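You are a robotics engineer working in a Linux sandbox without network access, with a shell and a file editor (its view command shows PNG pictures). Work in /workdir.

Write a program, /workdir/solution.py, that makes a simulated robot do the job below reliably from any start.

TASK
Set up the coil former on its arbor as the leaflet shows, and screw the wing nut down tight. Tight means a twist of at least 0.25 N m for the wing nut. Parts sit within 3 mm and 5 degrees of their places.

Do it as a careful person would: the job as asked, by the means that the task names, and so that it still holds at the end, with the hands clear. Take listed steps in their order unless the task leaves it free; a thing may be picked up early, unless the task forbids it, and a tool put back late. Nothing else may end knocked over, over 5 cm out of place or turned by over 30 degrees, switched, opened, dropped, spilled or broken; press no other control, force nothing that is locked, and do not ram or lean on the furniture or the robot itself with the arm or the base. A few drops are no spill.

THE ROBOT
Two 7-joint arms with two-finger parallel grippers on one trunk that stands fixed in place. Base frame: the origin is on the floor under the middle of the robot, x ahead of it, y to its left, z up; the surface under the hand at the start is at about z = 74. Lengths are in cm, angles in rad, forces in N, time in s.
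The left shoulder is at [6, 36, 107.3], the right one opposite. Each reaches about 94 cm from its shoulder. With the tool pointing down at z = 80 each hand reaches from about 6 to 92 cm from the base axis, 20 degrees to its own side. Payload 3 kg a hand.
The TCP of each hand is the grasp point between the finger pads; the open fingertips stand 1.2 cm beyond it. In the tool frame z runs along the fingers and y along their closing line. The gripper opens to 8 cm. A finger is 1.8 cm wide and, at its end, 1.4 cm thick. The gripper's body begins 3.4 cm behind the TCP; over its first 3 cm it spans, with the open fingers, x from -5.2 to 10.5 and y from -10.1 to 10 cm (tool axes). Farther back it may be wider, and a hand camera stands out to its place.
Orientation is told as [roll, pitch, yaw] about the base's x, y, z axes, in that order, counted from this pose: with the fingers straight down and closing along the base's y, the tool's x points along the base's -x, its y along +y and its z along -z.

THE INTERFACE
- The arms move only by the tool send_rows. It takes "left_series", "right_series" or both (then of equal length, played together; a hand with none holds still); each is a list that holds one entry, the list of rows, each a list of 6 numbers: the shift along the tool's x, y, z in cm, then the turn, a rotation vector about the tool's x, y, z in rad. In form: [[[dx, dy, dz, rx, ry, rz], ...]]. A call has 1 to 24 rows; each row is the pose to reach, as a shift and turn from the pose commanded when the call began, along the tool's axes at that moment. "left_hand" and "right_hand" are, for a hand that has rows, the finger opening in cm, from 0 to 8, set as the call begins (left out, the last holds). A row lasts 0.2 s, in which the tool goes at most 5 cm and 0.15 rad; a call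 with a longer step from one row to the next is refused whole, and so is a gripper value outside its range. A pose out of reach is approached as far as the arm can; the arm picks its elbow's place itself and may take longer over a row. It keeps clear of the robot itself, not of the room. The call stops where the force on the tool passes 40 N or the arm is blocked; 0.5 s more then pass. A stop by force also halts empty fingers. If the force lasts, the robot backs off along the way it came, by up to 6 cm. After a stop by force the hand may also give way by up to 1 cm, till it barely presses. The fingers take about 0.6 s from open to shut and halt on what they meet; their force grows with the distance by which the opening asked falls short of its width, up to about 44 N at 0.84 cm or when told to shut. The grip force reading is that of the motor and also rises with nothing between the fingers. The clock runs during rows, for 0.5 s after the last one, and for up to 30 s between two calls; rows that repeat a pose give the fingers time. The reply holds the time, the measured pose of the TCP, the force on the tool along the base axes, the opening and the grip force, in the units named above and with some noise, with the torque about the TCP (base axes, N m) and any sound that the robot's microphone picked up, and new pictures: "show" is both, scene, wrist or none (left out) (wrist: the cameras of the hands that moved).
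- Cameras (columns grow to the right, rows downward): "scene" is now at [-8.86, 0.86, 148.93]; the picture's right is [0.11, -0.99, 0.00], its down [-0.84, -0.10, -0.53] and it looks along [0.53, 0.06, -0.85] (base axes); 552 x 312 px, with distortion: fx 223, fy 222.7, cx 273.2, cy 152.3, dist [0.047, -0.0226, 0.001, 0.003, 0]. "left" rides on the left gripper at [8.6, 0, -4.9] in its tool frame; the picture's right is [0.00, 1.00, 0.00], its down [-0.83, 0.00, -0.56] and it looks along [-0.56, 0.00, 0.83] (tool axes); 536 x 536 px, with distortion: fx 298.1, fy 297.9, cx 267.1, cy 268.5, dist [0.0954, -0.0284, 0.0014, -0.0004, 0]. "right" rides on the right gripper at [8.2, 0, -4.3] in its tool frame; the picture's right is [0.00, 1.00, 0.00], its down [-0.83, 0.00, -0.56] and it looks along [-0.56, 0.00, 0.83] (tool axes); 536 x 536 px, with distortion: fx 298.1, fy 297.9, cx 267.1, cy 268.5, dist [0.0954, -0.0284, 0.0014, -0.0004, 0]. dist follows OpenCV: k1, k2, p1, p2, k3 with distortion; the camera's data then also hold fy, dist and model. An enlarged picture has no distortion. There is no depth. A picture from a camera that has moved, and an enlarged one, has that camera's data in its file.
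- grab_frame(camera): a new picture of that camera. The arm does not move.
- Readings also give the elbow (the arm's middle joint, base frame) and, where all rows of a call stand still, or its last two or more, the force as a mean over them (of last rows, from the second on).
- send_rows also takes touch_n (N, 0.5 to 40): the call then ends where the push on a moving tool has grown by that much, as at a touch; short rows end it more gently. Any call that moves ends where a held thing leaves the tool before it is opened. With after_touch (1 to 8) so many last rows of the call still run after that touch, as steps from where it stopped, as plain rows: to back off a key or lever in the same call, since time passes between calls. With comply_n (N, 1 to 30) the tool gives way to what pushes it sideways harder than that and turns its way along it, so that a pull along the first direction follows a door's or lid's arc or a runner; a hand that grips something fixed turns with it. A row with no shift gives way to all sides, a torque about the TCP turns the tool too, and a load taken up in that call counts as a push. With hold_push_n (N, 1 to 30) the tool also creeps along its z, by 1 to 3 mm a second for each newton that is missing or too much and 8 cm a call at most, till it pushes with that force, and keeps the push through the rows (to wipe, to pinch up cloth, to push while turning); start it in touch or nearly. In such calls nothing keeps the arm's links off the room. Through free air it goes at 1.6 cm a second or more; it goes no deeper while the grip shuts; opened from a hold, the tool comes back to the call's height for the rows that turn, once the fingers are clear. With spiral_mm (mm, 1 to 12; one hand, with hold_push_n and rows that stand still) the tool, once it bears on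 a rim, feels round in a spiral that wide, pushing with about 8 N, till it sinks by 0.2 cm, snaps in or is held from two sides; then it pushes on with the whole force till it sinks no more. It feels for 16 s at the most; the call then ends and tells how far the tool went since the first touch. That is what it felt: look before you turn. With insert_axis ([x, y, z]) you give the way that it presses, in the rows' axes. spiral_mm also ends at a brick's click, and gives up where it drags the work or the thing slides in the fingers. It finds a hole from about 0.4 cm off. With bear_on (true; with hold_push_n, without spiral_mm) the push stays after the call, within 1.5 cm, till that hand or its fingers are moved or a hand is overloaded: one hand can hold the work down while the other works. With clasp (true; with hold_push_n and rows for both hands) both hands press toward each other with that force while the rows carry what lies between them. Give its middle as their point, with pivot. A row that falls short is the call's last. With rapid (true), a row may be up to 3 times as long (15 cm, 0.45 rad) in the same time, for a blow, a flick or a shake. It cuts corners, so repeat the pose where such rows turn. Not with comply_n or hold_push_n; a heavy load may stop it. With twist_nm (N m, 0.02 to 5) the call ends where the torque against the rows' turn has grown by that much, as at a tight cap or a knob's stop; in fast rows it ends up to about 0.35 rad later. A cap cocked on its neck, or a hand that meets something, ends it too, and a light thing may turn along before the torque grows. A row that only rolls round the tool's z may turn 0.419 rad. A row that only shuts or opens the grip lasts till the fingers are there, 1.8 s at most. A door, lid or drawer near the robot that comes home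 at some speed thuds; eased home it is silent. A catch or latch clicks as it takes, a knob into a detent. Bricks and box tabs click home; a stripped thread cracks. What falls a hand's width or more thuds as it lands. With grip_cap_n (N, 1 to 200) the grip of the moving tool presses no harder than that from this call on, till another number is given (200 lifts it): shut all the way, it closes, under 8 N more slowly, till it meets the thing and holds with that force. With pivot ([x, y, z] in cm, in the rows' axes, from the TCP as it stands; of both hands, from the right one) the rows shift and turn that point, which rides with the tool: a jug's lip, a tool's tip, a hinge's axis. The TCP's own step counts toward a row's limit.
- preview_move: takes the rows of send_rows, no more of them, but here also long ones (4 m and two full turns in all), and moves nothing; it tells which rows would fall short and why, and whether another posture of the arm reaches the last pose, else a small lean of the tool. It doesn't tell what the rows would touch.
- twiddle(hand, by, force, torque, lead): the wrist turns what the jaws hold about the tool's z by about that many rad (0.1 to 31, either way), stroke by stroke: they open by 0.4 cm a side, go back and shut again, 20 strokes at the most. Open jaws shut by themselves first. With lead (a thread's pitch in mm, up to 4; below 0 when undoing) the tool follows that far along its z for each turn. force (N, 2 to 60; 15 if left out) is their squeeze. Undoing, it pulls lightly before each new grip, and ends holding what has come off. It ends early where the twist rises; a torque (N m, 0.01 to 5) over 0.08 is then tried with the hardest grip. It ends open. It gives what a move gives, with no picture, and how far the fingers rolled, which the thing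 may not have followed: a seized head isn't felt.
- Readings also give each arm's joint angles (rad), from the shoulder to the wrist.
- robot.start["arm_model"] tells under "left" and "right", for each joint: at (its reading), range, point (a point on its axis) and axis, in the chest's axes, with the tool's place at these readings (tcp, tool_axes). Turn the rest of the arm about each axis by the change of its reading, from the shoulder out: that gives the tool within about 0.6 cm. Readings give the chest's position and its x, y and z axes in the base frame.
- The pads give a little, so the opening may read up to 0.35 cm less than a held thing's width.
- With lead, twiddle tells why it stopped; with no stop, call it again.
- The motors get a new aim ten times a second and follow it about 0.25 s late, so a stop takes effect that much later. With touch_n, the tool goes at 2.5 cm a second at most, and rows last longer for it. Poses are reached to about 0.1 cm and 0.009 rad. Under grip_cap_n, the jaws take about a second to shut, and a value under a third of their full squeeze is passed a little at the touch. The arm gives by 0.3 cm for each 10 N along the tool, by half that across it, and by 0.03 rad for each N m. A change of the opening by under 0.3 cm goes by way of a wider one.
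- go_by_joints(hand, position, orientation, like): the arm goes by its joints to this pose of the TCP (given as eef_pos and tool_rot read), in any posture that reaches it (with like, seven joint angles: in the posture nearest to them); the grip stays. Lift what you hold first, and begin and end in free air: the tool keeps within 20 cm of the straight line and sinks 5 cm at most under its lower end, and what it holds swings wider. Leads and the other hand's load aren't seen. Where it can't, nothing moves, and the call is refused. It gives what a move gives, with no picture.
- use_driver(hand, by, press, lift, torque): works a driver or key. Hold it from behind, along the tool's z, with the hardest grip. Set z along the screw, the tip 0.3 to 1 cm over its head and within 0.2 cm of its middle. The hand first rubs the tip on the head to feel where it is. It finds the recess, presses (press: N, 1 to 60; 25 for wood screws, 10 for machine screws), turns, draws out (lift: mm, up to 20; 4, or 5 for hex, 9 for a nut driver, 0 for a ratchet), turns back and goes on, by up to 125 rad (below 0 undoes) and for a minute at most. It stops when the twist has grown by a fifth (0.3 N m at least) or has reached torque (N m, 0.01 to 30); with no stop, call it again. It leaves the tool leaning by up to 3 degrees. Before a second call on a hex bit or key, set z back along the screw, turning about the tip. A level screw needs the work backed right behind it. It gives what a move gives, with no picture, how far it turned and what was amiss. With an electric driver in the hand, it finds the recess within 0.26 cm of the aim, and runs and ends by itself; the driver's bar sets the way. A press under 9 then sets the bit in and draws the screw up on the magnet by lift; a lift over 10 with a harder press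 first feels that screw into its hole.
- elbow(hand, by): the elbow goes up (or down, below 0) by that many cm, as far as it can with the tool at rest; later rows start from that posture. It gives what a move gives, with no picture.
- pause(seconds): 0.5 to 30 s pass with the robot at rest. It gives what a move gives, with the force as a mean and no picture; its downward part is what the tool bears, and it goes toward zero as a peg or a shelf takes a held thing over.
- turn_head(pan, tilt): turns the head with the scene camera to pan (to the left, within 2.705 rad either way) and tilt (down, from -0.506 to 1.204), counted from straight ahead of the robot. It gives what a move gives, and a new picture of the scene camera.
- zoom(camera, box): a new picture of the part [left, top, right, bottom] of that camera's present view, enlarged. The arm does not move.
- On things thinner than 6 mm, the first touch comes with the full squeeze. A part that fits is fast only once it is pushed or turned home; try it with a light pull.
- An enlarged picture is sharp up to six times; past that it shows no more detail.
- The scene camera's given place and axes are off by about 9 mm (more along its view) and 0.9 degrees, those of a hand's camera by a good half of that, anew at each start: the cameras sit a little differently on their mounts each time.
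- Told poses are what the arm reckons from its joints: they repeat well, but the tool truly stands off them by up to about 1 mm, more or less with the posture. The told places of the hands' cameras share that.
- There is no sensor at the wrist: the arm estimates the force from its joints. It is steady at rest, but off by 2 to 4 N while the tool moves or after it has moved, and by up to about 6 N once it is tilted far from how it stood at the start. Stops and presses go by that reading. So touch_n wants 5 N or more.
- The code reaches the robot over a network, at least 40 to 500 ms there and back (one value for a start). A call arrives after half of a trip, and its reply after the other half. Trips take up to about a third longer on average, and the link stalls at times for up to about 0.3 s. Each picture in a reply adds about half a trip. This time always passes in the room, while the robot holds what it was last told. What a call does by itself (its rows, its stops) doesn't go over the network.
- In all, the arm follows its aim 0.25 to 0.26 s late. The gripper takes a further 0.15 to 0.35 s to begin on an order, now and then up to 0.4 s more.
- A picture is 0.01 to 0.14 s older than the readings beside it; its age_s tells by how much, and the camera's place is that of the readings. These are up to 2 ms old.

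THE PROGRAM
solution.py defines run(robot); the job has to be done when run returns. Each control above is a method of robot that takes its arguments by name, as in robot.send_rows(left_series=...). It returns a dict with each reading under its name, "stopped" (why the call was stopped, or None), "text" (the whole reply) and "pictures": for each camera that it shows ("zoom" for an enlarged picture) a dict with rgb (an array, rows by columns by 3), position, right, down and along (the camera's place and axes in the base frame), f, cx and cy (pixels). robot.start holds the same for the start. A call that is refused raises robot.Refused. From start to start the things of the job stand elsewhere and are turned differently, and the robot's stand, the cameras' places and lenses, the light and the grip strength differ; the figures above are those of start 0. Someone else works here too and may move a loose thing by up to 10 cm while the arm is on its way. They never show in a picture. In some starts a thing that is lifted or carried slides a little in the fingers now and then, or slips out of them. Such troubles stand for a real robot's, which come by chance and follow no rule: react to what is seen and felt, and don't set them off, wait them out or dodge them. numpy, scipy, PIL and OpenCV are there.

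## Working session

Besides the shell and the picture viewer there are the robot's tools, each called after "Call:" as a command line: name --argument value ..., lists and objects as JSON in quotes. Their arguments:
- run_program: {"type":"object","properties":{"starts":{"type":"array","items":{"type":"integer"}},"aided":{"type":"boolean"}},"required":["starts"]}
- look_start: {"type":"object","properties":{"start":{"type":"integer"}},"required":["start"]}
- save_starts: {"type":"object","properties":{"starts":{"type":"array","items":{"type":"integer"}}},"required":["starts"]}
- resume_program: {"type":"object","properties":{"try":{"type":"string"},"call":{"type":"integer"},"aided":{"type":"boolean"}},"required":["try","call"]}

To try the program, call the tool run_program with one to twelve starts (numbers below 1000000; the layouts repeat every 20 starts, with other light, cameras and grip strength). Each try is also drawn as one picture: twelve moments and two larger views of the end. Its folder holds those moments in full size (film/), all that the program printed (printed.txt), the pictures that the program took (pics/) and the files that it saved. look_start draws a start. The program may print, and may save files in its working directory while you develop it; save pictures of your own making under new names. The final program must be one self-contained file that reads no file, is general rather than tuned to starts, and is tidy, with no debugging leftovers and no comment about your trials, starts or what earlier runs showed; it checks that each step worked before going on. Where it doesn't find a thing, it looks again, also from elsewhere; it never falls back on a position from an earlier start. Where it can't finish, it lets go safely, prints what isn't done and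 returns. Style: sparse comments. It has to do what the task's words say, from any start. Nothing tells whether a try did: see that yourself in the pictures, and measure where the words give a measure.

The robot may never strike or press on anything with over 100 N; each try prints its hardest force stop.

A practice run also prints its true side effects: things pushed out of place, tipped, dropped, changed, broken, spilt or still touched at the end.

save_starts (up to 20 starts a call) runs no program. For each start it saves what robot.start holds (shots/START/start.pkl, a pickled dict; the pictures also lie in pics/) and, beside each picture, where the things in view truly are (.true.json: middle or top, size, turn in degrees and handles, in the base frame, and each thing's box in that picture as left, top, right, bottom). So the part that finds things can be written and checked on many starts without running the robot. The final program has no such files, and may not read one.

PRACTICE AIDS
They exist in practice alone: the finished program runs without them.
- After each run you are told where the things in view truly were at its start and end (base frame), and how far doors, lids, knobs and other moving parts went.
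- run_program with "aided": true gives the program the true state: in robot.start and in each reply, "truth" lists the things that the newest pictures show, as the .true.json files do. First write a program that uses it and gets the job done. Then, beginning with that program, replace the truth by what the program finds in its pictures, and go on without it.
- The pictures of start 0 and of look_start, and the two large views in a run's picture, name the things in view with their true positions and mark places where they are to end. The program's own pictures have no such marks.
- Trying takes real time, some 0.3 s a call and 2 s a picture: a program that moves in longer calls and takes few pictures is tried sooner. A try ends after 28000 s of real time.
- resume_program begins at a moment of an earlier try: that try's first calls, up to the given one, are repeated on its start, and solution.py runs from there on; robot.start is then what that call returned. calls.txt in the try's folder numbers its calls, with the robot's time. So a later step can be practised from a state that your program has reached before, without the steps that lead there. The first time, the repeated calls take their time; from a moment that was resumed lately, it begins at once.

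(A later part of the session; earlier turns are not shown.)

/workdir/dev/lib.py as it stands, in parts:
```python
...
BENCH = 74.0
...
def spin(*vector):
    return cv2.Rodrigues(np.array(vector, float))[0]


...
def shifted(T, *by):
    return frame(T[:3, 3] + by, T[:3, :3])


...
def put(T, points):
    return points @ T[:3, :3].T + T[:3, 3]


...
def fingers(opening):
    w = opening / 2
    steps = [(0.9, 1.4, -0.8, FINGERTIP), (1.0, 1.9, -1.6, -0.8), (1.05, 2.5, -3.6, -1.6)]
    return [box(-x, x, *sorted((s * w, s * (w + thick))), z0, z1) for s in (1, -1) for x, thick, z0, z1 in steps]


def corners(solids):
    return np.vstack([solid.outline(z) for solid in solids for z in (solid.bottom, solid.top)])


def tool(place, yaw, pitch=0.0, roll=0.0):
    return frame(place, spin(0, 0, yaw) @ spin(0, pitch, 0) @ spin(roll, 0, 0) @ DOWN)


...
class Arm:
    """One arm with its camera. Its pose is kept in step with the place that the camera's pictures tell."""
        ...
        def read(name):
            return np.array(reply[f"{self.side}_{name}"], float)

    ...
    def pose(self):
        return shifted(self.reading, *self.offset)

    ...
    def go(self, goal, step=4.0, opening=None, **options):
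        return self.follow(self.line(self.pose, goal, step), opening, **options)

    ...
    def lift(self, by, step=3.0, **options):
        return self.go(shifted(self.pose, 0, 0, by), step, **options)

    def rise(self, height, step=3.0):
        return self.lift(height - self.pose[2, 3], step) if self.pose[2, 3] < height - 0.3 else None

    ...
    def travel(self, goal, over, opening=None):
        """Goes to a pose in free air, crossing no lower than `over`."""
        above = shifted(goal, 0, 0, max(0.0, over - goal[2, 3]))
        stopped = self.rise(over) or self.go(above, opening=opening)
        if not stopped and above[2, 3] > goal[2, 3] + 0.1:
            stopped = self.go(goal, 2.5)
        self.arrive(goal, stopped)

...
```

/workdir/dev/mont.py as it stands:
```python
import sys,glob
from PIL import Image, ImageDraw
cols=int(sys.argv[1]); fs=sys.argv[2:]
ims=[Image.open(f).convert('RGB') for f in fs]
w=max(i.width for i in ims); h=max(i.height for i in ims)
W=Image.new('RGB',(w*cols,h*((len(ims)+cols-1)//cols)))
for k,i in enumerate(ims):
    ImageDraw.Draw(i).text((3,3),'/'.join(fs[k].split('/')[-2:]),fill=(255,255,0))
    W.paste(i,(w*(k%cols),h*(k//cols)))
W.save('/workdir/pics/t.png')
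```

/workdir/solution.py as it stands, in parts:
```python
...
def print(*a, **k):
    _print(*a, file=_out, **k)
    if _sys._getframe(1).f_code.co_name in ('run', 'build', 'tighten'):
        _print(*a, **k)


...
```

```bash
cd /workdir && python3 dev/tr.py runs/022_start24 | grep -v "preview\|nudge" | tail -45 | cut -c1-200
```

```text
== runs/022_start24
  #88 r n15  -> [-6.8  -3.17 12.98]  row 13 : the held thing left the tool
#106 f032_cheek True sup [0.75, 0.75, 0.75, 0.75, 0.75] [-6.67 -4.86 0.81] yaw 2.43 tilt 0.26 err [-0.07 0.11 0.15] yaw 0.5 tt 15
#131 f038_cheek True sup [0.75, 0.75, 0.75, 0.75, 0.75] [-6.02 -7.14 0.09] yaw 2.44 tilt 0.01 err [-0.11 0.11 0.13] yaw -0.0 tt 0
  #141 r n17  -> [ 0.1   0.1  13.09]  row 17 : the held thing left the tool
#159 f046_cheek True sup [0.72, 0.72, 0.72, 0.72, 0.72] [-6.83 -7.2 0.56] yaw 2.84 tilt 0.01 err [-0.07 0.12 0.1 ] yaw 0.6 tt 0
#169 f047_cheek True sup [0.57, 0.57, 0.75, 0.33, 0.3] [-6.06 -7.16 0.05] yaw 2.45 tilt 0.01 err [-0.02 0.15 0.1 ] yaw 0.2 tt 0
#169 Trouble: the cheek is out of reach.
#169 Trouble: the cheek is out of reach.
#169 Trouble: the cheek is out of reach.
#169 Trouble: the cheek is out of reach.
#169 Trouble: the cheek is out of reach.
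#169 Trouble: the cheek is out of reach.
#169 Trouble: the cheek is out of reach.
#169 Trouble: the cheek is out of reach.
#173 Not done: cheek, small block, cheek, collar, wing nut.
#173 cpu 56.430965155 wall 585.0124750137329
```

```bash
cd /workdir && python3 dev/tr.py runs/022_start30 | grep -v "preview\|nudge" | sed -n '/start_nut/,$p' | head -50 | cut -c1-200; echo ......; python3 dev/tr.py runs/022_start29 | grep -v "preview\|nudge" | cut -c1-170 | sed -n 1,200p | grep -v "^    f" | head -90
```

```text
......
== runs/022_start29
#72 f024_wing True sup [0.78, 0.77, 0.77, 0.78, 0.77] [1.19 8.22 0.1 ] yaw 2.25 tilt 0.01 err [-0.07 -0.07 0.05] yaw -0.2 tt 0
#81 lay_down (built 0 wall 279)
#95 f027_wing True sup [0.71, 0.71, 0.71, 0.71, 0.71, 0.72] [12.14 -6.08 0.06] yaw 2.25 tilt 0.01 err [-0.1 -0.08 0.02] yaw -0.3 tt 0
#161 Trouble: the cheek is out of reach.
#161 Trouble: the cheek is out of reach.
#161 Trouble: the cheek is out of reach.
#161 Trouble: the cheek is out of reach.
#161 Trouble: the cheek is out of reach.
#161 Trouble: the cheek is out of reach.
#287 Trouble: the wing nut is not where it was.
#302 f055_wing True sup [0.82, 0.82, 0.82, 0.81, 0.82] [9.85 0.15 0.03] yaw 2.37 tilt 0.01 err [-0.02 -0.08 0.03] yaw -0.7 tt 0
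#313 lay_down (built 6 wall 853)
#327 f058_wing True sup [0.73, 0.73, 0.73, 0.73, 0.73, 0.73] [12.07 -6.06 0.09] yaw 2.36 tilt 0.01 err [-0.08 -0.02 0.04] yaw -0.7 tt 0
#440 The wing nut took a twist of 0.59 N m.
#443 Done: the former is built and the wing nut is tight.
#443 cpu 48.971538006 wall 1267.7499108314514
```

```bash
cd /workdir && cat dev/tr.py; python3 dev/tr.py runs/022_start30 | grep -v "preview\|nudge" | cut -c1-200 | head -30; ls runs/022_start30 | grep -v pkl | tail -30; ls runs/022_start24 | tail -20
```

```text
#!/usr/bin/env python3
"""tr.py RUNDIR [from_call to_call] : compact trace"""
import sys,re
L=open(sys.argv[1]+'/trace.txt').read().split('\n')
if len(sys.argv)>2:
    a,b=int(sys.argv[2]),int(sys.argv[3]); n=0; out=[]
    for l in L:
        m=re.match(r'  #(\d+)',l)
        if m: n=int(m.group(1))
        if a<=n<=b:
            l=l.replace('the commanded pose','').replace("'",'').replace('right_hand','h').replace('left_hand','h').replace('grip_cap_n: 200, ','').replace('stopped in ','').replace('; is now the measured one','').replace('the force on the tool changed by as much as was asked','touch')
            out.append(re.sub(r'  +',' ',l)[:190])
    print('\n'.join(out[:int(sys.argv[4]) if len(sys.argv)>4 else 60]))
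else:
    n=0; print('==',sys.argv[1])
    for l in L:
        m=re.match(r'  #(\d+)',l)
        if m: n=int(m.group(1))
        if 'STOP' in l and 'twist' not in l and 'as much as' not in l or 'heard' in l:
            print(re.sub(r'\{.*\}|t[\d.]+ |\[[^\]]*\] F.*STOP stopped in|; the commanded.*|\(\w+ hand\)','',l)[:130])
        elif re.match(r'Trouble|nudge|lay_down|Not|Done|cpu|Traceback|  preview|EXAMINE|TESTDROP|The wing',l) and 'slipped out' not in l: print(f'#{n}',re.sub(r'  +',' ',l).replace('EXAMINE ','').replace('_examine','')[:170])
== runs/022_start30
#69 f026_cheek True sup [0.82, 0.82, 0.82, 0.82, 0.82] [-24. 2.32 2.24] yaw 0.38 tilt 3.14 err [-0.04 -0.1 0.08] yaw -0.6 tt 0
  #199 r n4  -> [-0.27  0.09 14.8 ]  row 3 : the held thing left the tool
#214 f062_wing False sup [0.2, 0.3, 0.18, 0.31, 0.17] [-2.16 2.51 2.42] yaw -3.13 tilt 0.73 err [ 2.47 2.86 -8.69] yaw 23.4 tt 0
#223 f063_wing False sup [0.26, 0.26, 0.23, 0.25, 0.19] [-21.14 2.24 0.88] yaw 1.88 tilt 0.46 err [ 2.16 21.56 -10.05] yaw -49.2 tt 0
#238 f065_wing False sup [0.21, 0.31, 0.14, 0.18, 0.23] [5.87 0.53 5.47] yaw -2.98 tilt 2.00 err [-0.2 -6.81 -7.05] yaw 32.1 tt 0
#252 f067_wing True sup [0.42, 0.33, 0.77, 0.35, 0.0] [4.04 9.82 8.73] yaw -0.37 tilt 1.17 err [10.96 -4.27 -2.82] yaw 1.8 tt 0
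#255 Trouble: the wing nut is not where it was.
#255 Trouble: the wing nut was not found.
#255 Trouble: the wing nut was not found.
#255 Trouble: the wing nut was not found.
#255 Trouble: the wing nut was not found.
#255 Trouble: the wing nut was not found.
#255 Trouble: the wing nut was not found.
#255 Trouble: the wing nut was not found.
#255 Trouble: the wing nut was not found.
#255 Trouble: the wing nut was not found.
#277 Not done: wing nut.
#277 cpu 43.083228499 wall 881.0562701225281
f045_in_hand_small.jpg
f046_in_hand_small.jpg
f047_in_hand_small.jpg
f048_on_stud_small.jpg
f049_confirm_cheek.jpg
f050_confirm_cheek.jpg
f051_in_hand_cheek.jpg
f052_on_stud_cheek.jpg
f053_confirm_collar.jpg
f054_confirm_collar.jpg
f055_in_hand_collar.jpg
f056_on_stud_collar.jpg
f057_confirm_wing.jpg
f058_confirm_wing.jpg
f059_in_hand_wing.jpg
f060_in_hand_wing.jpg
f061_strays_wing.jpg
f062_examine_wing.jpg
f063_examine_wing.jpg
f064_strays_wing.jpg
f065_examine_wing.jpg
f066_strays_wing.jpg
f067_examine_wing.jpg
f068_confirm_wing.jpg
film
film.png
pics
printed.txt
solution.py
trace.txt
f037_strays_cheek.jpg
f038_examine_cheek.jpg
f038_examine_cheek.pkl
f039_confirm_cheek.jpg
f040_confirm_cheek.jpg
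f041_confirm_small.jpg
f042_confirm_collar.jpg
f043_confirm_wing.jpg
f044_confirm_cheek.jpg
f045_strays_cheek.jpg
f046_examine_cheek.jpg
f046_examine_cheek.pkl
f047_examine_cheek.jpg
f047_examine_cheek.pkl
film
film.png
pics
printed.txt
solution.py
trace.txt
```

```bash
cd /workdir && grep -n "left the tool\|TESTDROP" runs/022_start*/trace.txt | cut -c1-190
```

```text
runs/022_start24/trace.txt:86:  #88 t132.0 r n15  -> [-6.8  -3.17 12.98] [0.004, -0.007, 1.473] F[0.2, -0.9, 0.5] Mz 0.3 w0.0 g15.0 STOP stopped in row 13 (right hand): the held thing left t
runs/022_start24/trace.txt:136:  #141 t203.2 r n17  -> [ 0.1   0.1  13.09] [-0.003, -0.01, 1.569] F[0.2, 0.3, -0.6] Mz 0.19 w0.0 g16.3 STOP stopped in row 17 (right hand): the held thing lef
runs/022_start30/trace.txt:201:  #199 t321.8 r n4  -> [-0.27  0.09 14.8 ] [0.08, 0.003, 1.171] F[-0.7, -0.8, -0.3] Mz 0.04 w0.0 g27.5 STOP stopped in row 3 (right hand): the held thing left 
```

```bash
cd /workdir && python3 dev/tr.py runs/022_start30 185 216 50; python3 dev/mont.py 1 runs/022_start30/f061_strays_wing.jpg runs/022_start30/f062_examine_wing.jpg runs/022_start30/f067_examine_wing.jpg
```

```text
 #185 t300.3 r n2 {h: 8.0} -> [-0.2 -0.08 15.53] [-0.004, 0.005, 1.309] F[-0.5, 1.1, -1.1] Mz -0.05 w8.0 g0.1 
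 f056_on_stud_collar sup 0.95 [-0.02 -0. 8.94] yaw 0.00 tilt 0.00 moved [-0.02 -0. 0.04] err [ 0.04 -0.13 0.02] yaw 87.8 tt 0
pick wing nut (built 6 wall 679)
 #188 t302.8 r n7 {h: 3.4} -> [20.9 -2.06 15.29] [-0.004, 0.0, 1.164] F[0.3, 1.1, -0.2] Mz 0.1 w3.35 g0.0 
 #189 t304.3 r n4 -> [20.89 -2.19 8.24] [0.005, -0.004, 1.164] F[-0.9, 0.3, 0.4] Mz 0.23 w3.35 g0.0 
 f057_confirm_wing sup 0.82 [20.93 -2.15 0. ] yaw 2.74 tilt 0.00 moved [0.05 0.09 0. ] err [ 0.03 -0.07 -0.02] yaw -0.1 tt 0
 #191 t305.9 r n3 -> [20.72 -2.13 6.31] [0.0, 0.003, 1.164] F[-1.9, -0.8, -0.9] Mz 0.15 w3.35 g0.1 
 #192 t308.9 r n12 {touch_n: 9} -> [20.83 -2.19 1.27] [0.0, 0.003, 1.172] F[-0.5, 0.3, -0.2] Mz 0.02 w3.35 g0.1 
 f058_confirm_wing sup 0.79 [20.9 -2.1 0. ] yaw 2.75 tilt 0.00 moved [ 0.05 -0.04 0. ] err [ 0.08 -0.04 -0.02] yaw 0.4 tt 0
 #194 t311.1 r n4 {h: 0.0} -> [20.83 -2.19 1.27] [0.0, 0.003, 1.172] F[0.4, -0.3, 1.5] Mz 0.04 w1.89 g35.0 
start_nut (built 6 wall 694)
 #195 t315.3 r n17 -> [-0.03 -0.08 13.57] [0.0, -0.007, 1.171] F[-1.7, 0.1, -0.8] Mz 0.17 w1.89 g35.0 
 f059_in_hand_wing sup 0.50 [ 0.43 -0.17 12.56] yaw 2.76 tilt 0.04 moved [-0.37 0.02 0.26] err [-0.13 -0.44 0.94] yaw 1.2 tt 5
 f060_in_hand_wing sup 0.85 [ 0.22 -0. 11.72] yaw 2.73 tilt 0.08 moved [-0.13 -0.08 -0.66] err [-0.05 -0.25 0.1 ] yaw -0.7 tt 5
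 #197 t317.8 r n2 {touch_n: 15} -> [-0.27 0.07 13.56] [0.08, 0.003, 1.171] F[-0.1, -0.1, 0.0] Mz 0.05 w1.89 g35.1 
 #198 t320.6 r n10 {touch_n: 9} -> [-0.19 0.06 12.88] [0.08, 0.004, 1.173] F[0.5, 0.4, -0.6] Mz 0.09 w1.89 g35.1 STOP row 10 (right hand): touch; now lies on the rows line, as far along as t
 #199 t321.8 r n4 -> [-0.27 0.09 14.8 ] [0.08, 0.003, 1.171] F[-0.7, -0.8, -0.3] Mz 0.04 w0.0 g27.5 STOP row 3 (right hand): the held thing left the tool; is now the measured one 
Trouble: the wing nut slipped out of the fingers.
get_bearings (built 6 wall 713)
 #200 t323.3 r n4 {h: 0.0} -> [-0.26 0.07 14.78] [0.079, 0.002, 1.171] F[-0.6, -0.4, -1.9] Mz -0.01 w0.0 g26.6 
 #201 t324.3 r n2 -> [-0.26 0.08 15.37] [0.079, 0.002, 1.171] F[0.0, 0.8, -0.7] Mz -0.01 w0.0 g27.4 
search (built 6 wall 715)
 #203 t327.3 r n11 -> [13.6 -6.61 32.79] [0.003, 0.501, -0.002] F[-0.8, -1.1, -1.7] Mz -0.07 w0.0 g27.3 
 f061_strays_wing [array([-5.5, 4.4]), array([-19. , -0.1])]
 #205 t329.1 r n3 -> [13.59 -6.62 36.96] [0.003, 0.499, 0.0] F[-0.2, -2.1, 0.4] Mz -0.16 w0.0 g26.9 
 #206 t332.5 r n13 -> [ 48.79 -35.94 37.91] [-0.002, 0.002, 0.002] F[-2.1, 1.3, 0.4] Mz -0.07 w0.0 g27.4 
 #210 t337.5 l n19 {h: 8.0} -> [-9.97 8.27 19.43] [-0.003, 0.049, -2.25] F[-0.1, -0.3, -1.3] Mz -0.07 w8.0 g0.1 
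 #212 t340.0 l n8 {h: 8.0} -> [-11.35 3.89 19.44] [0.005, 0.045, -1.449] F[0.8, -0.6, -0.6] Mz 0.11 w8.0 g0.1 
 #214 t342.3 l n7 {h: 8.0} -> [-9.57 0.28 19.48] [0.002, 0.059, -0.749] F[0.7, 0.4, -0.1] Mz -0.2 w8.0 g0.0 
EXAMINE f062_examine_wing False sup [0.2, 0.3, 0.18, 0.31, 0.17] [-2.16 2.51 2.42] yaw -3.13 tilt 0.73 err [ 2.47 2.86 -8.69] yaw 23.4 tt 0
```

View /workdir/pics/t.png

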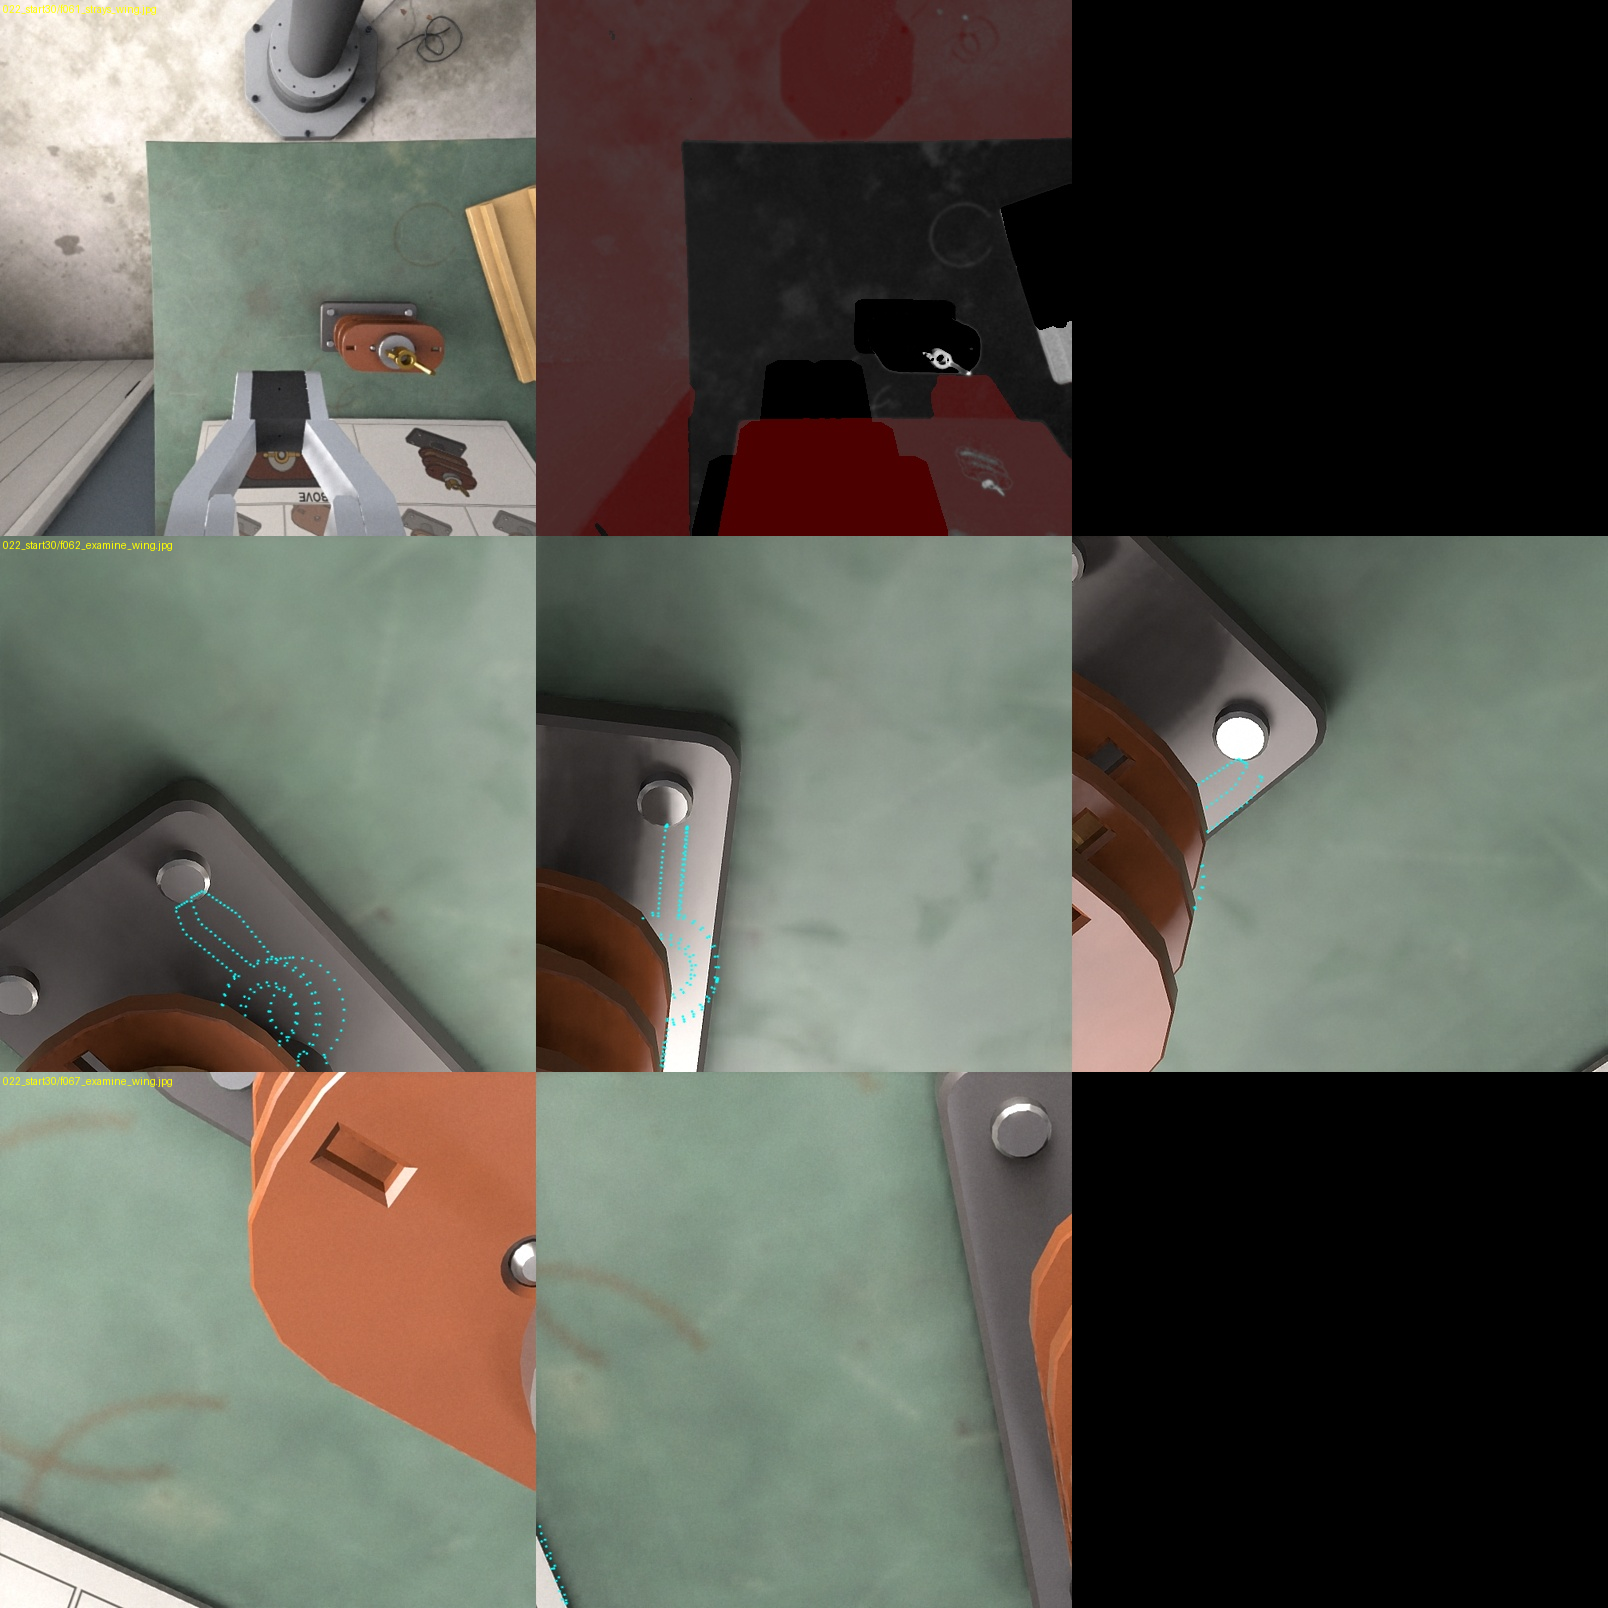

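```bash
cd /workdir && sed -n 128,134p runs/022_start24/calls.txt 2>/dev/null | cut -c1-150; ls runs/022_start24 | grep -v "^f0"; python3 -c "import mujoco" 2>&1; nproc
cat > dev/x_drag.py <<'EOF'


class _R:
    def __init__(self, robot):
        self._r = robot
        self.Refused = robot.Refused
        a, b = robot.grab_frame(camera='left'), robot.grab_frame(camera='right')
        self.start = dict(b)
        self.start['pictures'] = {**a['pictures'], **b['pictures']}
        self.last = None

    def __getattr__(self, name):
        def call(**k):
            self.last = getattr(self._r, name)(**k)
            return self.last
        return call


def run(robot):
    np.set_printoptions(precision=2, suppress=True)
    robot = _R(robot)
    arm = Arm(robot, 'right')

    def truth(name, near):
        r = robot.grab_frame(camera='right')
        ts = [t for t in r['truth'] if name in t['name']]
        t = min(ts, key=lambda t: np.linalg.norm(np.array(t['centre'][:2]) - near))
        return np.array(t['centre']), t['yaw'], t['tilt']

    def drag(name, near, top, by, yaw, pitch, mode, off=(0, 0), turn=0.0):
        near = np.array(near)
        R = tool((0, 0, 0), yaw, pitch)
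        low = put(R, corners(fingers(0)))
        tip = low[low[:, 2] < low[:, 2].min() + 0.01].mean(axis=0)
        arm.travel(tool(np.r_[near, BENCH + top + 6] - tip, yaw, pitch), BENCH + 17, 0)
        c, y0, _ = truth(name, near)
        T = tool(np.r_[c[:2] + off, BENCH + top] - tip, yaw, pitch)
        arm.go(shifted(T, 0, 0, 0.8), 1.5)
        s = arm.go(shifted(T, 0, 0, -0.5), 0.2, touch_n=7)
        print(name, mode, 'pitch', pitch, 'touch', bool(s), 'dz', round(arm.pose[2, 3] - T[2, 3], 2), robot.last['right_wrist_force'])
        goal = shifted(arm.pose, *by, 0)
        goal[:3, :3] = spin(0, 0, turn) @ goal[:3, :3]
        if mode == 'hold':
            s = arm.go(goal, 0.4, hold_push_n=8)
        elif mode == 'axis':
            s = arm.go(goal, 0.4, hold_push_n=8, insert_axis=[float(v) for v in -arm.pose[2, :3]])
        else:
            arm.lift(-0.2, 0.1)
            print('   pressed', robot.last['right_wrist_force'])
            s = arm.go(shifted(goal, 0, 0, -0.2), 0.4)
        print('   dragged', s, arm.pose[:3, 3] - goal[:3, 3], robot.last['right_wrist_force'])
        arm.lift(6)
        d, y1, tilt = truth(name, near + by)
        print('   moved', d - c, 'of', by, 'turned', y1 - y0, tilt)
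        return d[:2]

    p = drag('former cheek', (38.8, 10.0), 0.5, (0, 2.5), -0.69, 0, 'hold')
    p = drag('former cheek', p, 0.5, (0, -2.5), -0.69, 0, 'pos', (-2, -2.4))
    try:
        p = drag('former cheek', p, 0.5, (0, 2.5), -0.69 + np.pi, 0.0, 'hold', turn=-0.5)
    except Exception as e:
        print(e)
    p = (29.9, 3.5)
    p = drag('small former', p, 1.6, (0, -4), 0, 0, 'hold')
    for mode in ('axis', 'hold', 'pos'):
        try:
            p = drag('small former', p, 1.6, (0, -3), 1.57, -0.4, mode)
        except Exception as e:
            print(e)
    p = drag('collar', (32.4, 10.7), 1.0, (-3, 0), 0, 0, 'hold')
    p = drag('collar', p, 1.0, (0, -3), 1.57, 0.6, 'pos')
EOF
cat dev/lib.py dev/x_drag.py > solution.py
```

```text
128 178.6 s zoom
129 180.9 s send_rows
130 181.0 s zoom
131 183.1 s send_rows
132 183.2 s zoom
133 188.8 s preview_move
134 190.8 s send_rows
calls.txt
film
film.png
pics
printed.txt
solution.py
trace.txt
2
```

Call:
resume_program --try "022_start24" --call 131 --aided true

```text
start 24: the program crashed; ended at 184 s after 2 calls; force stops 0; side effects: none; picture: runs/023_start24/film.png
truly, at the start (base frame, cm): former cheek middle [28.1, 26.5, 75.9], turned -108.0 degrees; large former block middle [38.0, -6.2, 74.8], turned -156.0 degrees; former cheek middle [36.5, 24.0, 75.9], turned -106.0 degrees; small former block middle [29.9, 3.5, 74.8], turned -16.0 degrees; former cheek middle [45.0, 21.6, 75.9], turned -104.0 degrees; clamp collar middle [32.4, 10.7, 74.5], turned -151.0 degrees; wing nut middle [26.6, -19.7, 75.2], turned 64.0 degrees; coil former leaflet middle [68.7, 1.5, 87.3], turned -91.0 degrees; clutch spindle middle [46.0, 57.3, 79.6], turned -90.0 degrees; gear cover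 middle [46.0, 59.0, 79.8], turned -90.0 degrees; stripped gear middle [46.0, 59.7, 78.6], turned -90.0 degrees; scrap tray middle [48.5, 43.0, 75.2], turned -90.0 degrees; gearbox leaflet middle [68.4, 59.0, 87.3], turned -90.0 degrees; cheek rest middle [36.5, 24.0, 74.8], turned -106.0 degrees
truly, at the end (base frame, cm): former cheek middle [28.1, 26.5, 75.9], turned -108.0 degrees; large former block middle [46.0, 4.0, 79.5], turned -90.0 degrees; former cheek middle [38.9, 10.0, 74.2], turned -130.0 degrees; small former block middle [29.9, 3.5, 74.8], turned -16.0 degrees; former cheek middle [46.0, 4.0, 78.4], turned -90.0 degrees; clamp collar middle [32.4, 10.7, 74.5], turned -151.0 degrees; wing nut middle [26.6, -19.7, 75.2], turned 64.0 degrees; cheek rest middle [36.6, 24.0, 74.8], turned -106.0 degrees; coil former leaflet middle [68.7, 1.5, 87.3], turned -91.0 degrees; gear cover middle [46.0, 59.0, 79.8], turned -90.0 degrees; clutch spindle middle [46.0, 57.3, 79.6], turned -90.0 degrees; stripped gear middle [46.0, 59.7, 78.6], turned -90.0 degrees; scrap tray middle [48.5, 43.0, 75.2], turned -90.0 degrees; new gear middle [47.0, 73.5, 77.0], turned -90.0 degrees; gearbox leaflet middle [68.4, 59.0, 87.3], turned -90.0 degrees
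Traceback (most recent call last):
  File "solution.py", line 1540, in run
    arm = Arm(robot, 'right')
  File "solution.py", line 650, in __init__
    self.note(robot.start)
    ~~~~~~~~~^^^^^^^^^^^^^
  File "solution.py", line 661, in note
    self.reading = tool(read("eef_pos"), *read("tool_rot")[::-1])
                        ~~~~^^^^^^^^^^^
  File "solution.py", line 659, in read
    return np.array(reply[f"{self.side}_{name}"], float)
                    ~~~~~^^^^^^^^^^^^^^^^^^^^^^^
KeyError: 'right_eef_pos'
```

```bash
cd /workdir && sed -i "s/self.start = dict(b)/self.start = dict(robot.pause(seconds=0.5))/" dev/x_drag.py && cat dev/lib.py dev/x_drag.py > solution.py
```

```text
(no output)
```

Call:
resume_program --try "022_start24" --call 131 --aided true

```text
start 24: the program ran to its end; ended at 314 s after 87 calls; force stops 2, the hardest at 50 N; side effects: none; picture: runs/024_start24/film.png
truly, at the start (base frame, cm): former cheek middle [28.1, 26.5, 75.9], turned -108.0 degrees; large former block middle [38.0, -6.2, 74.8], turned -156.0 degrees; former cheek middle [36.5, 24.0, 75.9], turned -106.0 degrees; small former block middle [29.9, 3.5, 74.8], turned -16.0 degrees; former cheek middle [45.0, 21.6, 75.9], turned -104.0 degrees; clamp collar middle [32.4, 10.7, 74.5], turned -151.0 degrees; wing nut middle [26.6, -19.7, 75.2], turned 64.0 degrees; coil former leaflet middle [68.7, 1.5, 87.3], turned -91.0 degrees; clutch spindle middle [46.0, 57.3, 79.6], turned -90.0 degrees; gear cover middle [46.0, 59.0, 79.8], turned -90.0 degrees; stripped gear middle [46.0, 59.7, 78.6], turned -90.0 degrees; scrap tray middle [48.5, 43.0, 75.2], turned -90.0 degrees; gearbox leaflet middle [68.4, 59.0, 87.3], turned -90.0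 degrees; cheek rest middle [36.5, 24.0, 74.8], turned -106.0 degrees
truly, at the end (base frame, cm): former cheek middle [28.1, 26.5, 75.9], turned -108.0 degrees; large former block middle [46.0, 4.0, 79.5], turned -90.0 degrees; former cheek middle [39.0, 10.0, 74.2], turned -130.0 degrees; small former block middle [25.1, -7.1, 74.8], turned -25.0 degrees; former cheek middle [46.0, 4.0, 78.4], turned -90.0 degrees; clamp collar middle [29.5, 8.0, 74.5], turned -150.0 degrees; wing nut middle [26.6, -19.7, 75.2], turned 64.0 degrees; cheek rest middle [36.6, 24.0, 74.8], turned -106.0 degrees; gear cover middle [46.0, 59.0, 79.8], turned -90.0 degrees; clutch spindle middle [46.0, 57.3, 79.6], turned -90.0 degrees; stripped gear middle [46.0, 59.7, 78.6], turned -90.0 degrees; coil former leaflet middle [68.7, 1.5, 87.3], turned -91.0 degrees; scrap tray middle [48.5, 43.0, 75.2], turned -90.0 degrees; new gear middle [47.0, 73.5, 77.0], turned -90.0 degrees; gearbox leaflet middle [68.4, 59.0, 87.3], turned -90.0 degrees
former cheek hold pitch 0 touch True dz 0.02 [0.3, 1.3, -0.2]
   dragged None [ 0.06  0.08 -0.01] [1.7, -0.2, 7.0]
   moved [0.  2.4 0. ] of (0, 2.5) turned 0.0 0
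former cheek pos pitch 0 touch True dz 0.02 [0.7, -0.2, 1.5]
   pressed [-0.1, -1.0, 5.7]
   dragged None [0.09 0.17 0.  ] [0.4, 2.9, 8.5]
   moved [ 0.1 -2.4  0. ] of (0, -2.5) turned 0.0 0
former cheek hold pitch 0.0 touch True dz 3.73 [2.3, 1.4, 0.8]
   dragged None [ 0.   -0.09 -1.11] [1.2, -1.2, 0.4]
   moved [0. 0. 0.] of (0, 2.5) turned 0.0 0
small former hold pitch 0 touch False dz -0.55 [0.8, 0.2, 0.5]
   dragged None [-0.01  0.31 -1.01] [-2.0, 6.4, 8.5]
   moved [-4.8 -5.9  0. ] of (0, -4) turned -9.0 0
small former axis pitch -0.4 touch True dz 0.01 [0.5, 0.1, 2.5]
   dragged None [-0.03  0.1   0.01] [0.9, 3.8, 8.0]
   moved [ 0.  -2.2  0. ] of (0, -3) turned 0.0 0
small former hold pitch -0.4 touch True dz 0.0 [0.6, 1.3, 1.8]
   dragged stopped in row 6 (right hand): the force on the tool passed its limit at 40 N (the readings are from after the stop); the commanded pose is now the measured one [-0.03  2.    0.01] [0.4, 1.1, 2.6]
   moved [ 0.  -0.7  0. ] of (0, -3) turned 0.0 0
small former pos pitch -0.4 touch True dz 0.02 [1.3, 0.1, 1.2]
   pressed [0.8, -0.4, 7.6]
   dragged None [0.04 0.2  0.01] [-0.2, 6.7, 13.7]
   moved [ 0.  -1.8  0. ] of (0, -3) turned 0.0 0
collar hold pitch 0 touch True dz 0.02 [-0.3, 0.2, 0.1]
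   dragged None [0.08 0.05 0.  ] [3.6, 0.0, 8.7]
   moved [-2.9  0.   0. ] of (-3, 0) turned 0.0 0
collar pos pitch 0.6 touch True dz 0.0 [1.3, 1.6, 0.9]
   pressed [0.4, -0.5, 6.6]
   dragged None [ 0.07  0.29 -0.01] [0.6, 5.5, 9.2]
   moved [ 0.  -2.7  0. ] of (0, -3) turned 1.0 0
```

```bash
cd /workdir && python3 dev/tr.py runs/022_start29 150 175 400 | grep -v "^ f0" | cut -c1-210 | awk '!s[$0]++' | head -50; grep -c preview runs/022_start*/trace.txt
```

```text
 #151 t242.6 r n3 -> [20.07 0.4 6.61] [-0.002, 0.0, 1.902] F[-0.4, 0.2, 1.3] Mz 0.11 w4.2 g0.1 
 #152 t245.7 r n12 {touch_n: 9} -> [20.08 0.37 1.57] [-0.002, 0.0, 1.902] F[-0.9, 0.4, 0.5] Mz -0.03 w4.2 g0.0 
 #154 t248.1 r n4 {h: 0.0} -> [20.09 0.38 1.57] [-0.002, 0.0, 1.901] F[-1.0, 0.1, 0.3] Mz 0.01 w2.76 g36.5 
slip_on (built 3 wall 546)
 #155 t251.8 r n15 -> [-0.13 0.08 13.86] [0.003, 0.005, 1.573] F[-0.7, -0.9, 0.1] Mz 0.03 w2.76 g36.7 
 #157 t253.6 r n3 {touch_n: 15} -> [-0.1 0.07 13.14] [-0.005, -0.004, 1.563] F[-0.8, -0.5, 0.1] Mz 0.19 w2.76 g37.2 
 #158 t257.9 r n18 {touch_n: 18} -> [-0.09 0.07 8.38] [-0.005, -0.004, 1.565] F[-0.3, -0.9, 2.9] Mz 0.3 w2.76 g37.4 
 #159 t259.6 r n4 {h: 3.96} -> [-0.11 0.09 8.25] [-0.005, -0.004, 1.565] F[-0.8, -0.6, 0.6] Mz 0.24 w3.96 g0.0 
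 #160 t261.3 r n5 -> [-0.07 0.01 15.61] [-0.005, -0.004, 1.565] F[-0.2, 0.6, 0.0] Mz -0.05 w3.96 g0.1 
check_step (built 3 wall 587)
 #161 t263.0 r n2 {h: 8.0} -> [-0.08 0.01 15.6 ] [-0.005, -0.004, 1.565] F[-0.2, 0.4, -0.1] Mz -0.04 w7.97 g0.0 
pick cheek (built 4 wall 592)
 preview right hand would fall short: row 1, 2 (row 1: joint 1 at its end (1 is at the shoulder); short by 6.5 cm and 0.07 rad; another posture of the arm reaches the last pose)
 preview right hand would fall short: row 1, 2 (row 1: joint 1 at its end (1 is at the shoulder); short by 6.8 cm and 0.07 rad; another posture of the arm reaches the last pose)
 preview right hand would fall short: row 1, 2 (row 1: joint 1 at its end (1 is at the shoulder); short by 6.1 cm and 0.07 rad; another posture of the arm reaches the last pose)
 preview right hand would fall short: row 1, 2 (row 1: joint 1 at its end (1 is at the shoulder); short by 6.4 cm and 0.07 rad; another posture of the arm reaches the last pose)
 preview right hand would fall short: row 3, 4 (row 3: joint 1 at its end (1 is at the shoulder); short by 6.4 cm and 0.663 rad; another posture of the arm reaches the last pose)
 preview right hand would fall short: row 1, 2 (row 1: joint 1 at its end (1 is at the shoulder); short by 6.2 cm and 0.07 rad; another posture of the arm reaches the last pose)
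 preview right hand would fall short: row 1, 2 (row 1: joint 1 at its end (1 is at the shoulder); short by 7.5 cm and 0.087 rad; another posture of the arm reaches the last pose)
 preview right hand would fall short: row 1, 2 (row 1: joint 1 at its end (1 is at the shoulder); short by 5.4 cm and 0.052 rad; another posture of the arm reaches the last pose)
 preview right hand would fall short: row 3, 4 (row 3: joint 1 at its end (1 is at the shoulder); short by 6.8 cm and 0.681 rad; another posture of the arm reaches the last pose)
 preview right hand would fall short: row 3, 4 (row 3: joint 1 at its end (1 is at the shoulder); short by 6.1 cm and 0.646 rad; another posture of the arm reaches the last pose)
 preview right hand would fall short: row 1, 2 (row 1: joint 1 at its end (1 is at the shoulder); short by 7.7 cm and 0.07 rad; another posture of the arm reaches the last pose)
Trouble: the cheek is out of reach.
get_bearings (built 4 wall 602)
search (built 4 wall 602)
pick cheek (built 4 wall 602)
get_bearings (built 4 wall 612)
search (built 4 wall 612)
pick cheek (built 4 wall 612)
 preview right hand would fall short: row 3, 4 (row 3: joint 1 at its end (1 is at the shoulder); short by 6.4 cm and 0.646 rad; another posture of the arm reaches the last pose)
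 preview right hand would fall short: row 1, 2 (row 1: joint 1 at its end (1 is at the shoulder); short by 5.1 cm and 0.052 rad; another posture of the arm reaches the last pose)
get_bearings (built 4 wall 621)
search (built 4 wall 621)
pick cheek (built 4 wall 621)
 preview right hand would fall short: row 1, 2 (row 1: joint 1 at its end (1 is at the shoulder); short by 5.8 cm and 0.07 rad; another posture of the arm reaches the last pose)
get_bearings (built 4 wall 631)
search (built 4 wall 631)
pick cheek (built 4 wall 631)
 preview right hand would fall short: row 1, 2 (row 1: joint 1 at its end (1 is at the shoulder); short by 7.2 cm and 0.087 rad; another posture of the arm reaches the last pose)
 preview right hand would fall short: row 3, 4 (row 3: joint 1 at its end (1 is at the shoulder); short by 6.1 cm and 0.628 rad; another posture of the arm reaches the last pose)
get_bearings (built 4 wall 641)
search (built 4 wall 641)
pick cheek (built 4 wall 641)
get_bearings (built 4 wall 649)
search (built 4 wall 649)
pick cheek (built 4 wall 649)
 preview right hand would fall short: row 3, 4 (row 3: joint 1 at its end (1 is at the shoulder); short by 5.4 cm and 0.559 rad; another posture of the arm reaches the last pose)
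runs/022_start20/trace.txt:2
runs/022_start21/trace.txt:3
runs/022_start22/trace.txt:0
runs/022_start23/trace.txt:1
runs/022_start24/trace.txt:3
runs/022_start25/trace.txt:0
runs/022_start26/trace.txt:0
runs/022_start27/trace.txt:0
runs/022_start28/trace.txt:0
runs/022_start29/trace.txt:85
runs/022_start30/trace.txt:19
runs/022_start31/trace.txt:0
```

```bash
cd /workdir && cat dev/t_plan.py; cat start0/pics/000_left.json | head -30; python3 - <<'EOF'
import pickle,glob
s=pickle.load(open(sorted(glob.glob('shots/*/start.pkl'))[0],'rb'))
print(s.keys())
print(s['arm_model'])
EOF
```

```text
import sys,time,pickle; sys.path.insert(0,'dev')
from t_clear import layout
from lib import *
np.set_printoptions(precision=2,suppress=True,linewidth=200)
class R: pass
for s in map(int,sys.argv[1:]) if sys.argv[1:] else range(20):
    r=R(); r.start=pickle.load(open(f'shots/{s}/start.pkl','rb'))
    job=Job(r); A,F,parts,rest=layout(s)
    job.arbor,job.foot=A,F
    job.loose=[Part(a,b) for a,b in parts]
    job.rests=[Part(REST,shifted(p.pose,0,0,-1.7)) for p in job.loose if p.shape is CHEEK]
    t=time.time(); out=[]
    for p in job.loose:
        step=LEAFLET_ORDER.index(p.shape)
        pl=list(itertools.islice(job.plans(p,step,True),1))
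        tag=''
        if not pl: pl=list(itertools.islice(job.plans(p,0,False),1)); tag='MOVE '
        if not pl: out.append(p.shape.name+':NUDGE'); continue
        a,g=pl[0]
        if tag or a.side=='left' or g.cost>-0.1: out.append(f"{p.shape.name}:{tag}{a.side[0]} c{g.cost:.1f} room{job.room(a,p.pose@g.approach,g.opening,job.obstacles(0 if tag else step,p)):.1f}")
    print(s,len(job.loose),f'{time.time()-t:.1f}s',out)
{"position": [39.79, 33.2, 114.54], "right": [0.0007, 1.0, 0.0001], "down": [0.8268, -0.0005, 0.5625], "along": [0.5625, -0.0003, -0.8268], "f": 298.1, "cx": 267.1, "cy": 268.5, "fy": 297.9, "dist": [0.0954, -0.0284, 0.0014, -0.0004, 0], "model": "radial", "age_s": 0.135}dict_keys(['stopped', 'text', 'time', 'left_eef_pos', 'left_tool_rot', 'left_wrist_force', 'left_ft_torque', 'left_grip_width', 'left_gripper_force', 'left_joint angles', 'left_elbow', 'right_eef_pos', 'right_tool_rot', 'right_wrist_force', 'right_ft_torque', 'right_grip_width', 'right_gripper_force', 'right_joint angles', 'right_elbow', 'chest position', 'chest axes', 'head pan, tilt', 'pictures', 'arm_model'])
{'left': {'at': [-0.02548, -0.39427, 0.08343, 2.41414, 0.03543, 1.11998, 0.0363], 'range': [[-2.86234, 2.86234], [-1.72788, 1.72788], [-2.86234, 2.86234], [0.10472, 3.03687], [-2.86234, 2.86234], [-0.57596, 3.12414], [-3.64774, 2.07694]], 'point': [[6.0, 36.0, 0.0], [6.0, 36.0, 0.0], [-6.13, 35.69, 29.18], [1.47, 35.2, 32.33], [39.6, 33.53, 23.05], [39.6, 33.53, 23.05], [48.4, 33.21, 12.36]], 'axis': [[0.0, 0.0, -1.0], [-0.0255, 0.9997, 0.0], [0.384, 0.0098, -0.9233], [0.0514, 0.9982, 0.032], [-0.8998, 0.0324, 0.4351], [0.0361, 0.9994, 0.0001], [-0.0006, -0.0001, 1.0]], 'slides': [False, False, False, False, False, False, False], 'tcp': [48.41, 33.21, 2.36], 'tool_axes': [[-1.0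, -0.0002, -0.0006], [-0.0002, 1.0, 0.0001], [0.0006, 0.0001, -1.0]]}, 'right': {'at': [0.50073, -0.10228, 0.0932, 2.23961, 0.01134, 1.00356, 0.58626], 'range': [[-2.86234, 2.86234], [-1.72788, 1.72788], [-2.86234, 2.86234], [0.10472, 3.03687], [-2.86234, 2.86234], [-0.57596, 3.12414], [-3.64774, 2.07694]], 'point': [[6.0, -36.0, 0.0], [6.0, -36.0, 0.0], [3.17, -37.55, 31.43], [9.97, -32.95, 32.27], [40.57, -12.47, 18.61], [40.57, -12.47, 18.61], [47.89, -7.59, 7.91]], 'axis': [[0.0, 0.0, 1.0], [-0.4801, 0.8772, 0.0], [-0.0896, -0.0491, 0.9948], [-0.5591, 0.829, -0.0095], [0.7022, 0.4674, -0.5371], [-0.5541, 0.8324, 0.0], [0.0002, 0.0001, -1.0]], 'slides': [False, False, False, False, False, False, False], 'tcp': [47.9, -7.59, -2.09], 'tool_axes': [[-1.0, -0.001, -0.0002], [-0.001, 1.0, 0.0001], [0.0002, 0.0001, -1.0]]}}
```

```bash
cd /workdir && python3 - <<'EOF'
s=open('dev/x_drag.py').read()
i=s.index("    p = drag('former cheek', (38.8")
s=s[:i]+'''    arm.travel(tool([29.9, 3.5, BENCH + 4.5], 0, 0), BENCH + 17, 0)
    robot.pause(seconds=2)
    p = truth('small former', np.array([29.9, 3.5]))[0][:2]
    print(p)
    def way(turn, n):
        a = np.radians(truth('small former', p)[1]) + turn
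        return a, n * np.array([np.cos(a), np.sin(a)])
    a, d = way(0, 5); s = np.sign(d[0]); 
    p = drag('small former', p, 1.6, s * d, 0, 0, 'axis')
    a, d = way(np.pi / 2, 5); s = -np.sign(d[1])
    p = drag('small former', p, 1.6, s * d, 0, 0, 'axis')
    p = drag('small former', p, 1.6, -s * d, 1.2, 0, 'axis')
    p = drag('small former', p, 1.6, s * d, 0, 0.45, 'axis')
    p = drag('small former', p, 1.6, -s * d, 1.2, 0.45, 'axis')
    p = drag('small former', p, 1.6, s * d, 1.2, -0.4, 'axis')
    a, d = way(0, 5); s = np.sign(d[0]); 
    p = drag('small former', p, 1.6, s * d, 0, 0.8, 'axis')
    p = drag('small former', p, 1.6, -s * d, 0, 0.45, 'axis')
    arm.rise(BENCH + 37)
    print(robot.last['right_joint angles'])
    like = list(robot.start['arm_model']['right']['at']) if 'arm_model' in robot.start else [0, -0.3, 0, 2.3, 0, 1.1, 0]
    r = robot.go_by_joints(hand='right', position=[35, -50, 112], orientation=[0, 0, 0], like=[-0.4, -0.5, 0, 2.5, 0, 1.1, -0.4])
    print(r['text'][-700:])
'''
s=s.replace("hold_push_n=8, insert","hold_push_n=5, insert").replace("goal, 0.4, hold_push_n=5","goal, 0.6, hold_push_n=5")
open('dev/x_drag2.py','w').write(s)
EOF
cat dev/lib.py dev/x_drag2.py > solution.py; grep -h preview runs/022_start30/trace.txt | cut -c1-140 | sort | uniq -c | sort -rn | head -5
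```

```text
      9   preview right hand would fall short: row 3 (row 3: joint 2, 7 at its end (1 is at the shoulder); short by 2.5 cm and 1.361 rad; another po
      9   preview right hand would fall short: row 3 (row 3: joint 2, 7 at its end (1 is at the shoulder); short by 2.4 cm and 1.606 rad; another po
      1   preview right hand would fall short: row 3 (row 3: joint 7 at its end (1 is at the shoulder); short by 2.6 cm and 0.611 rad; another postu
```

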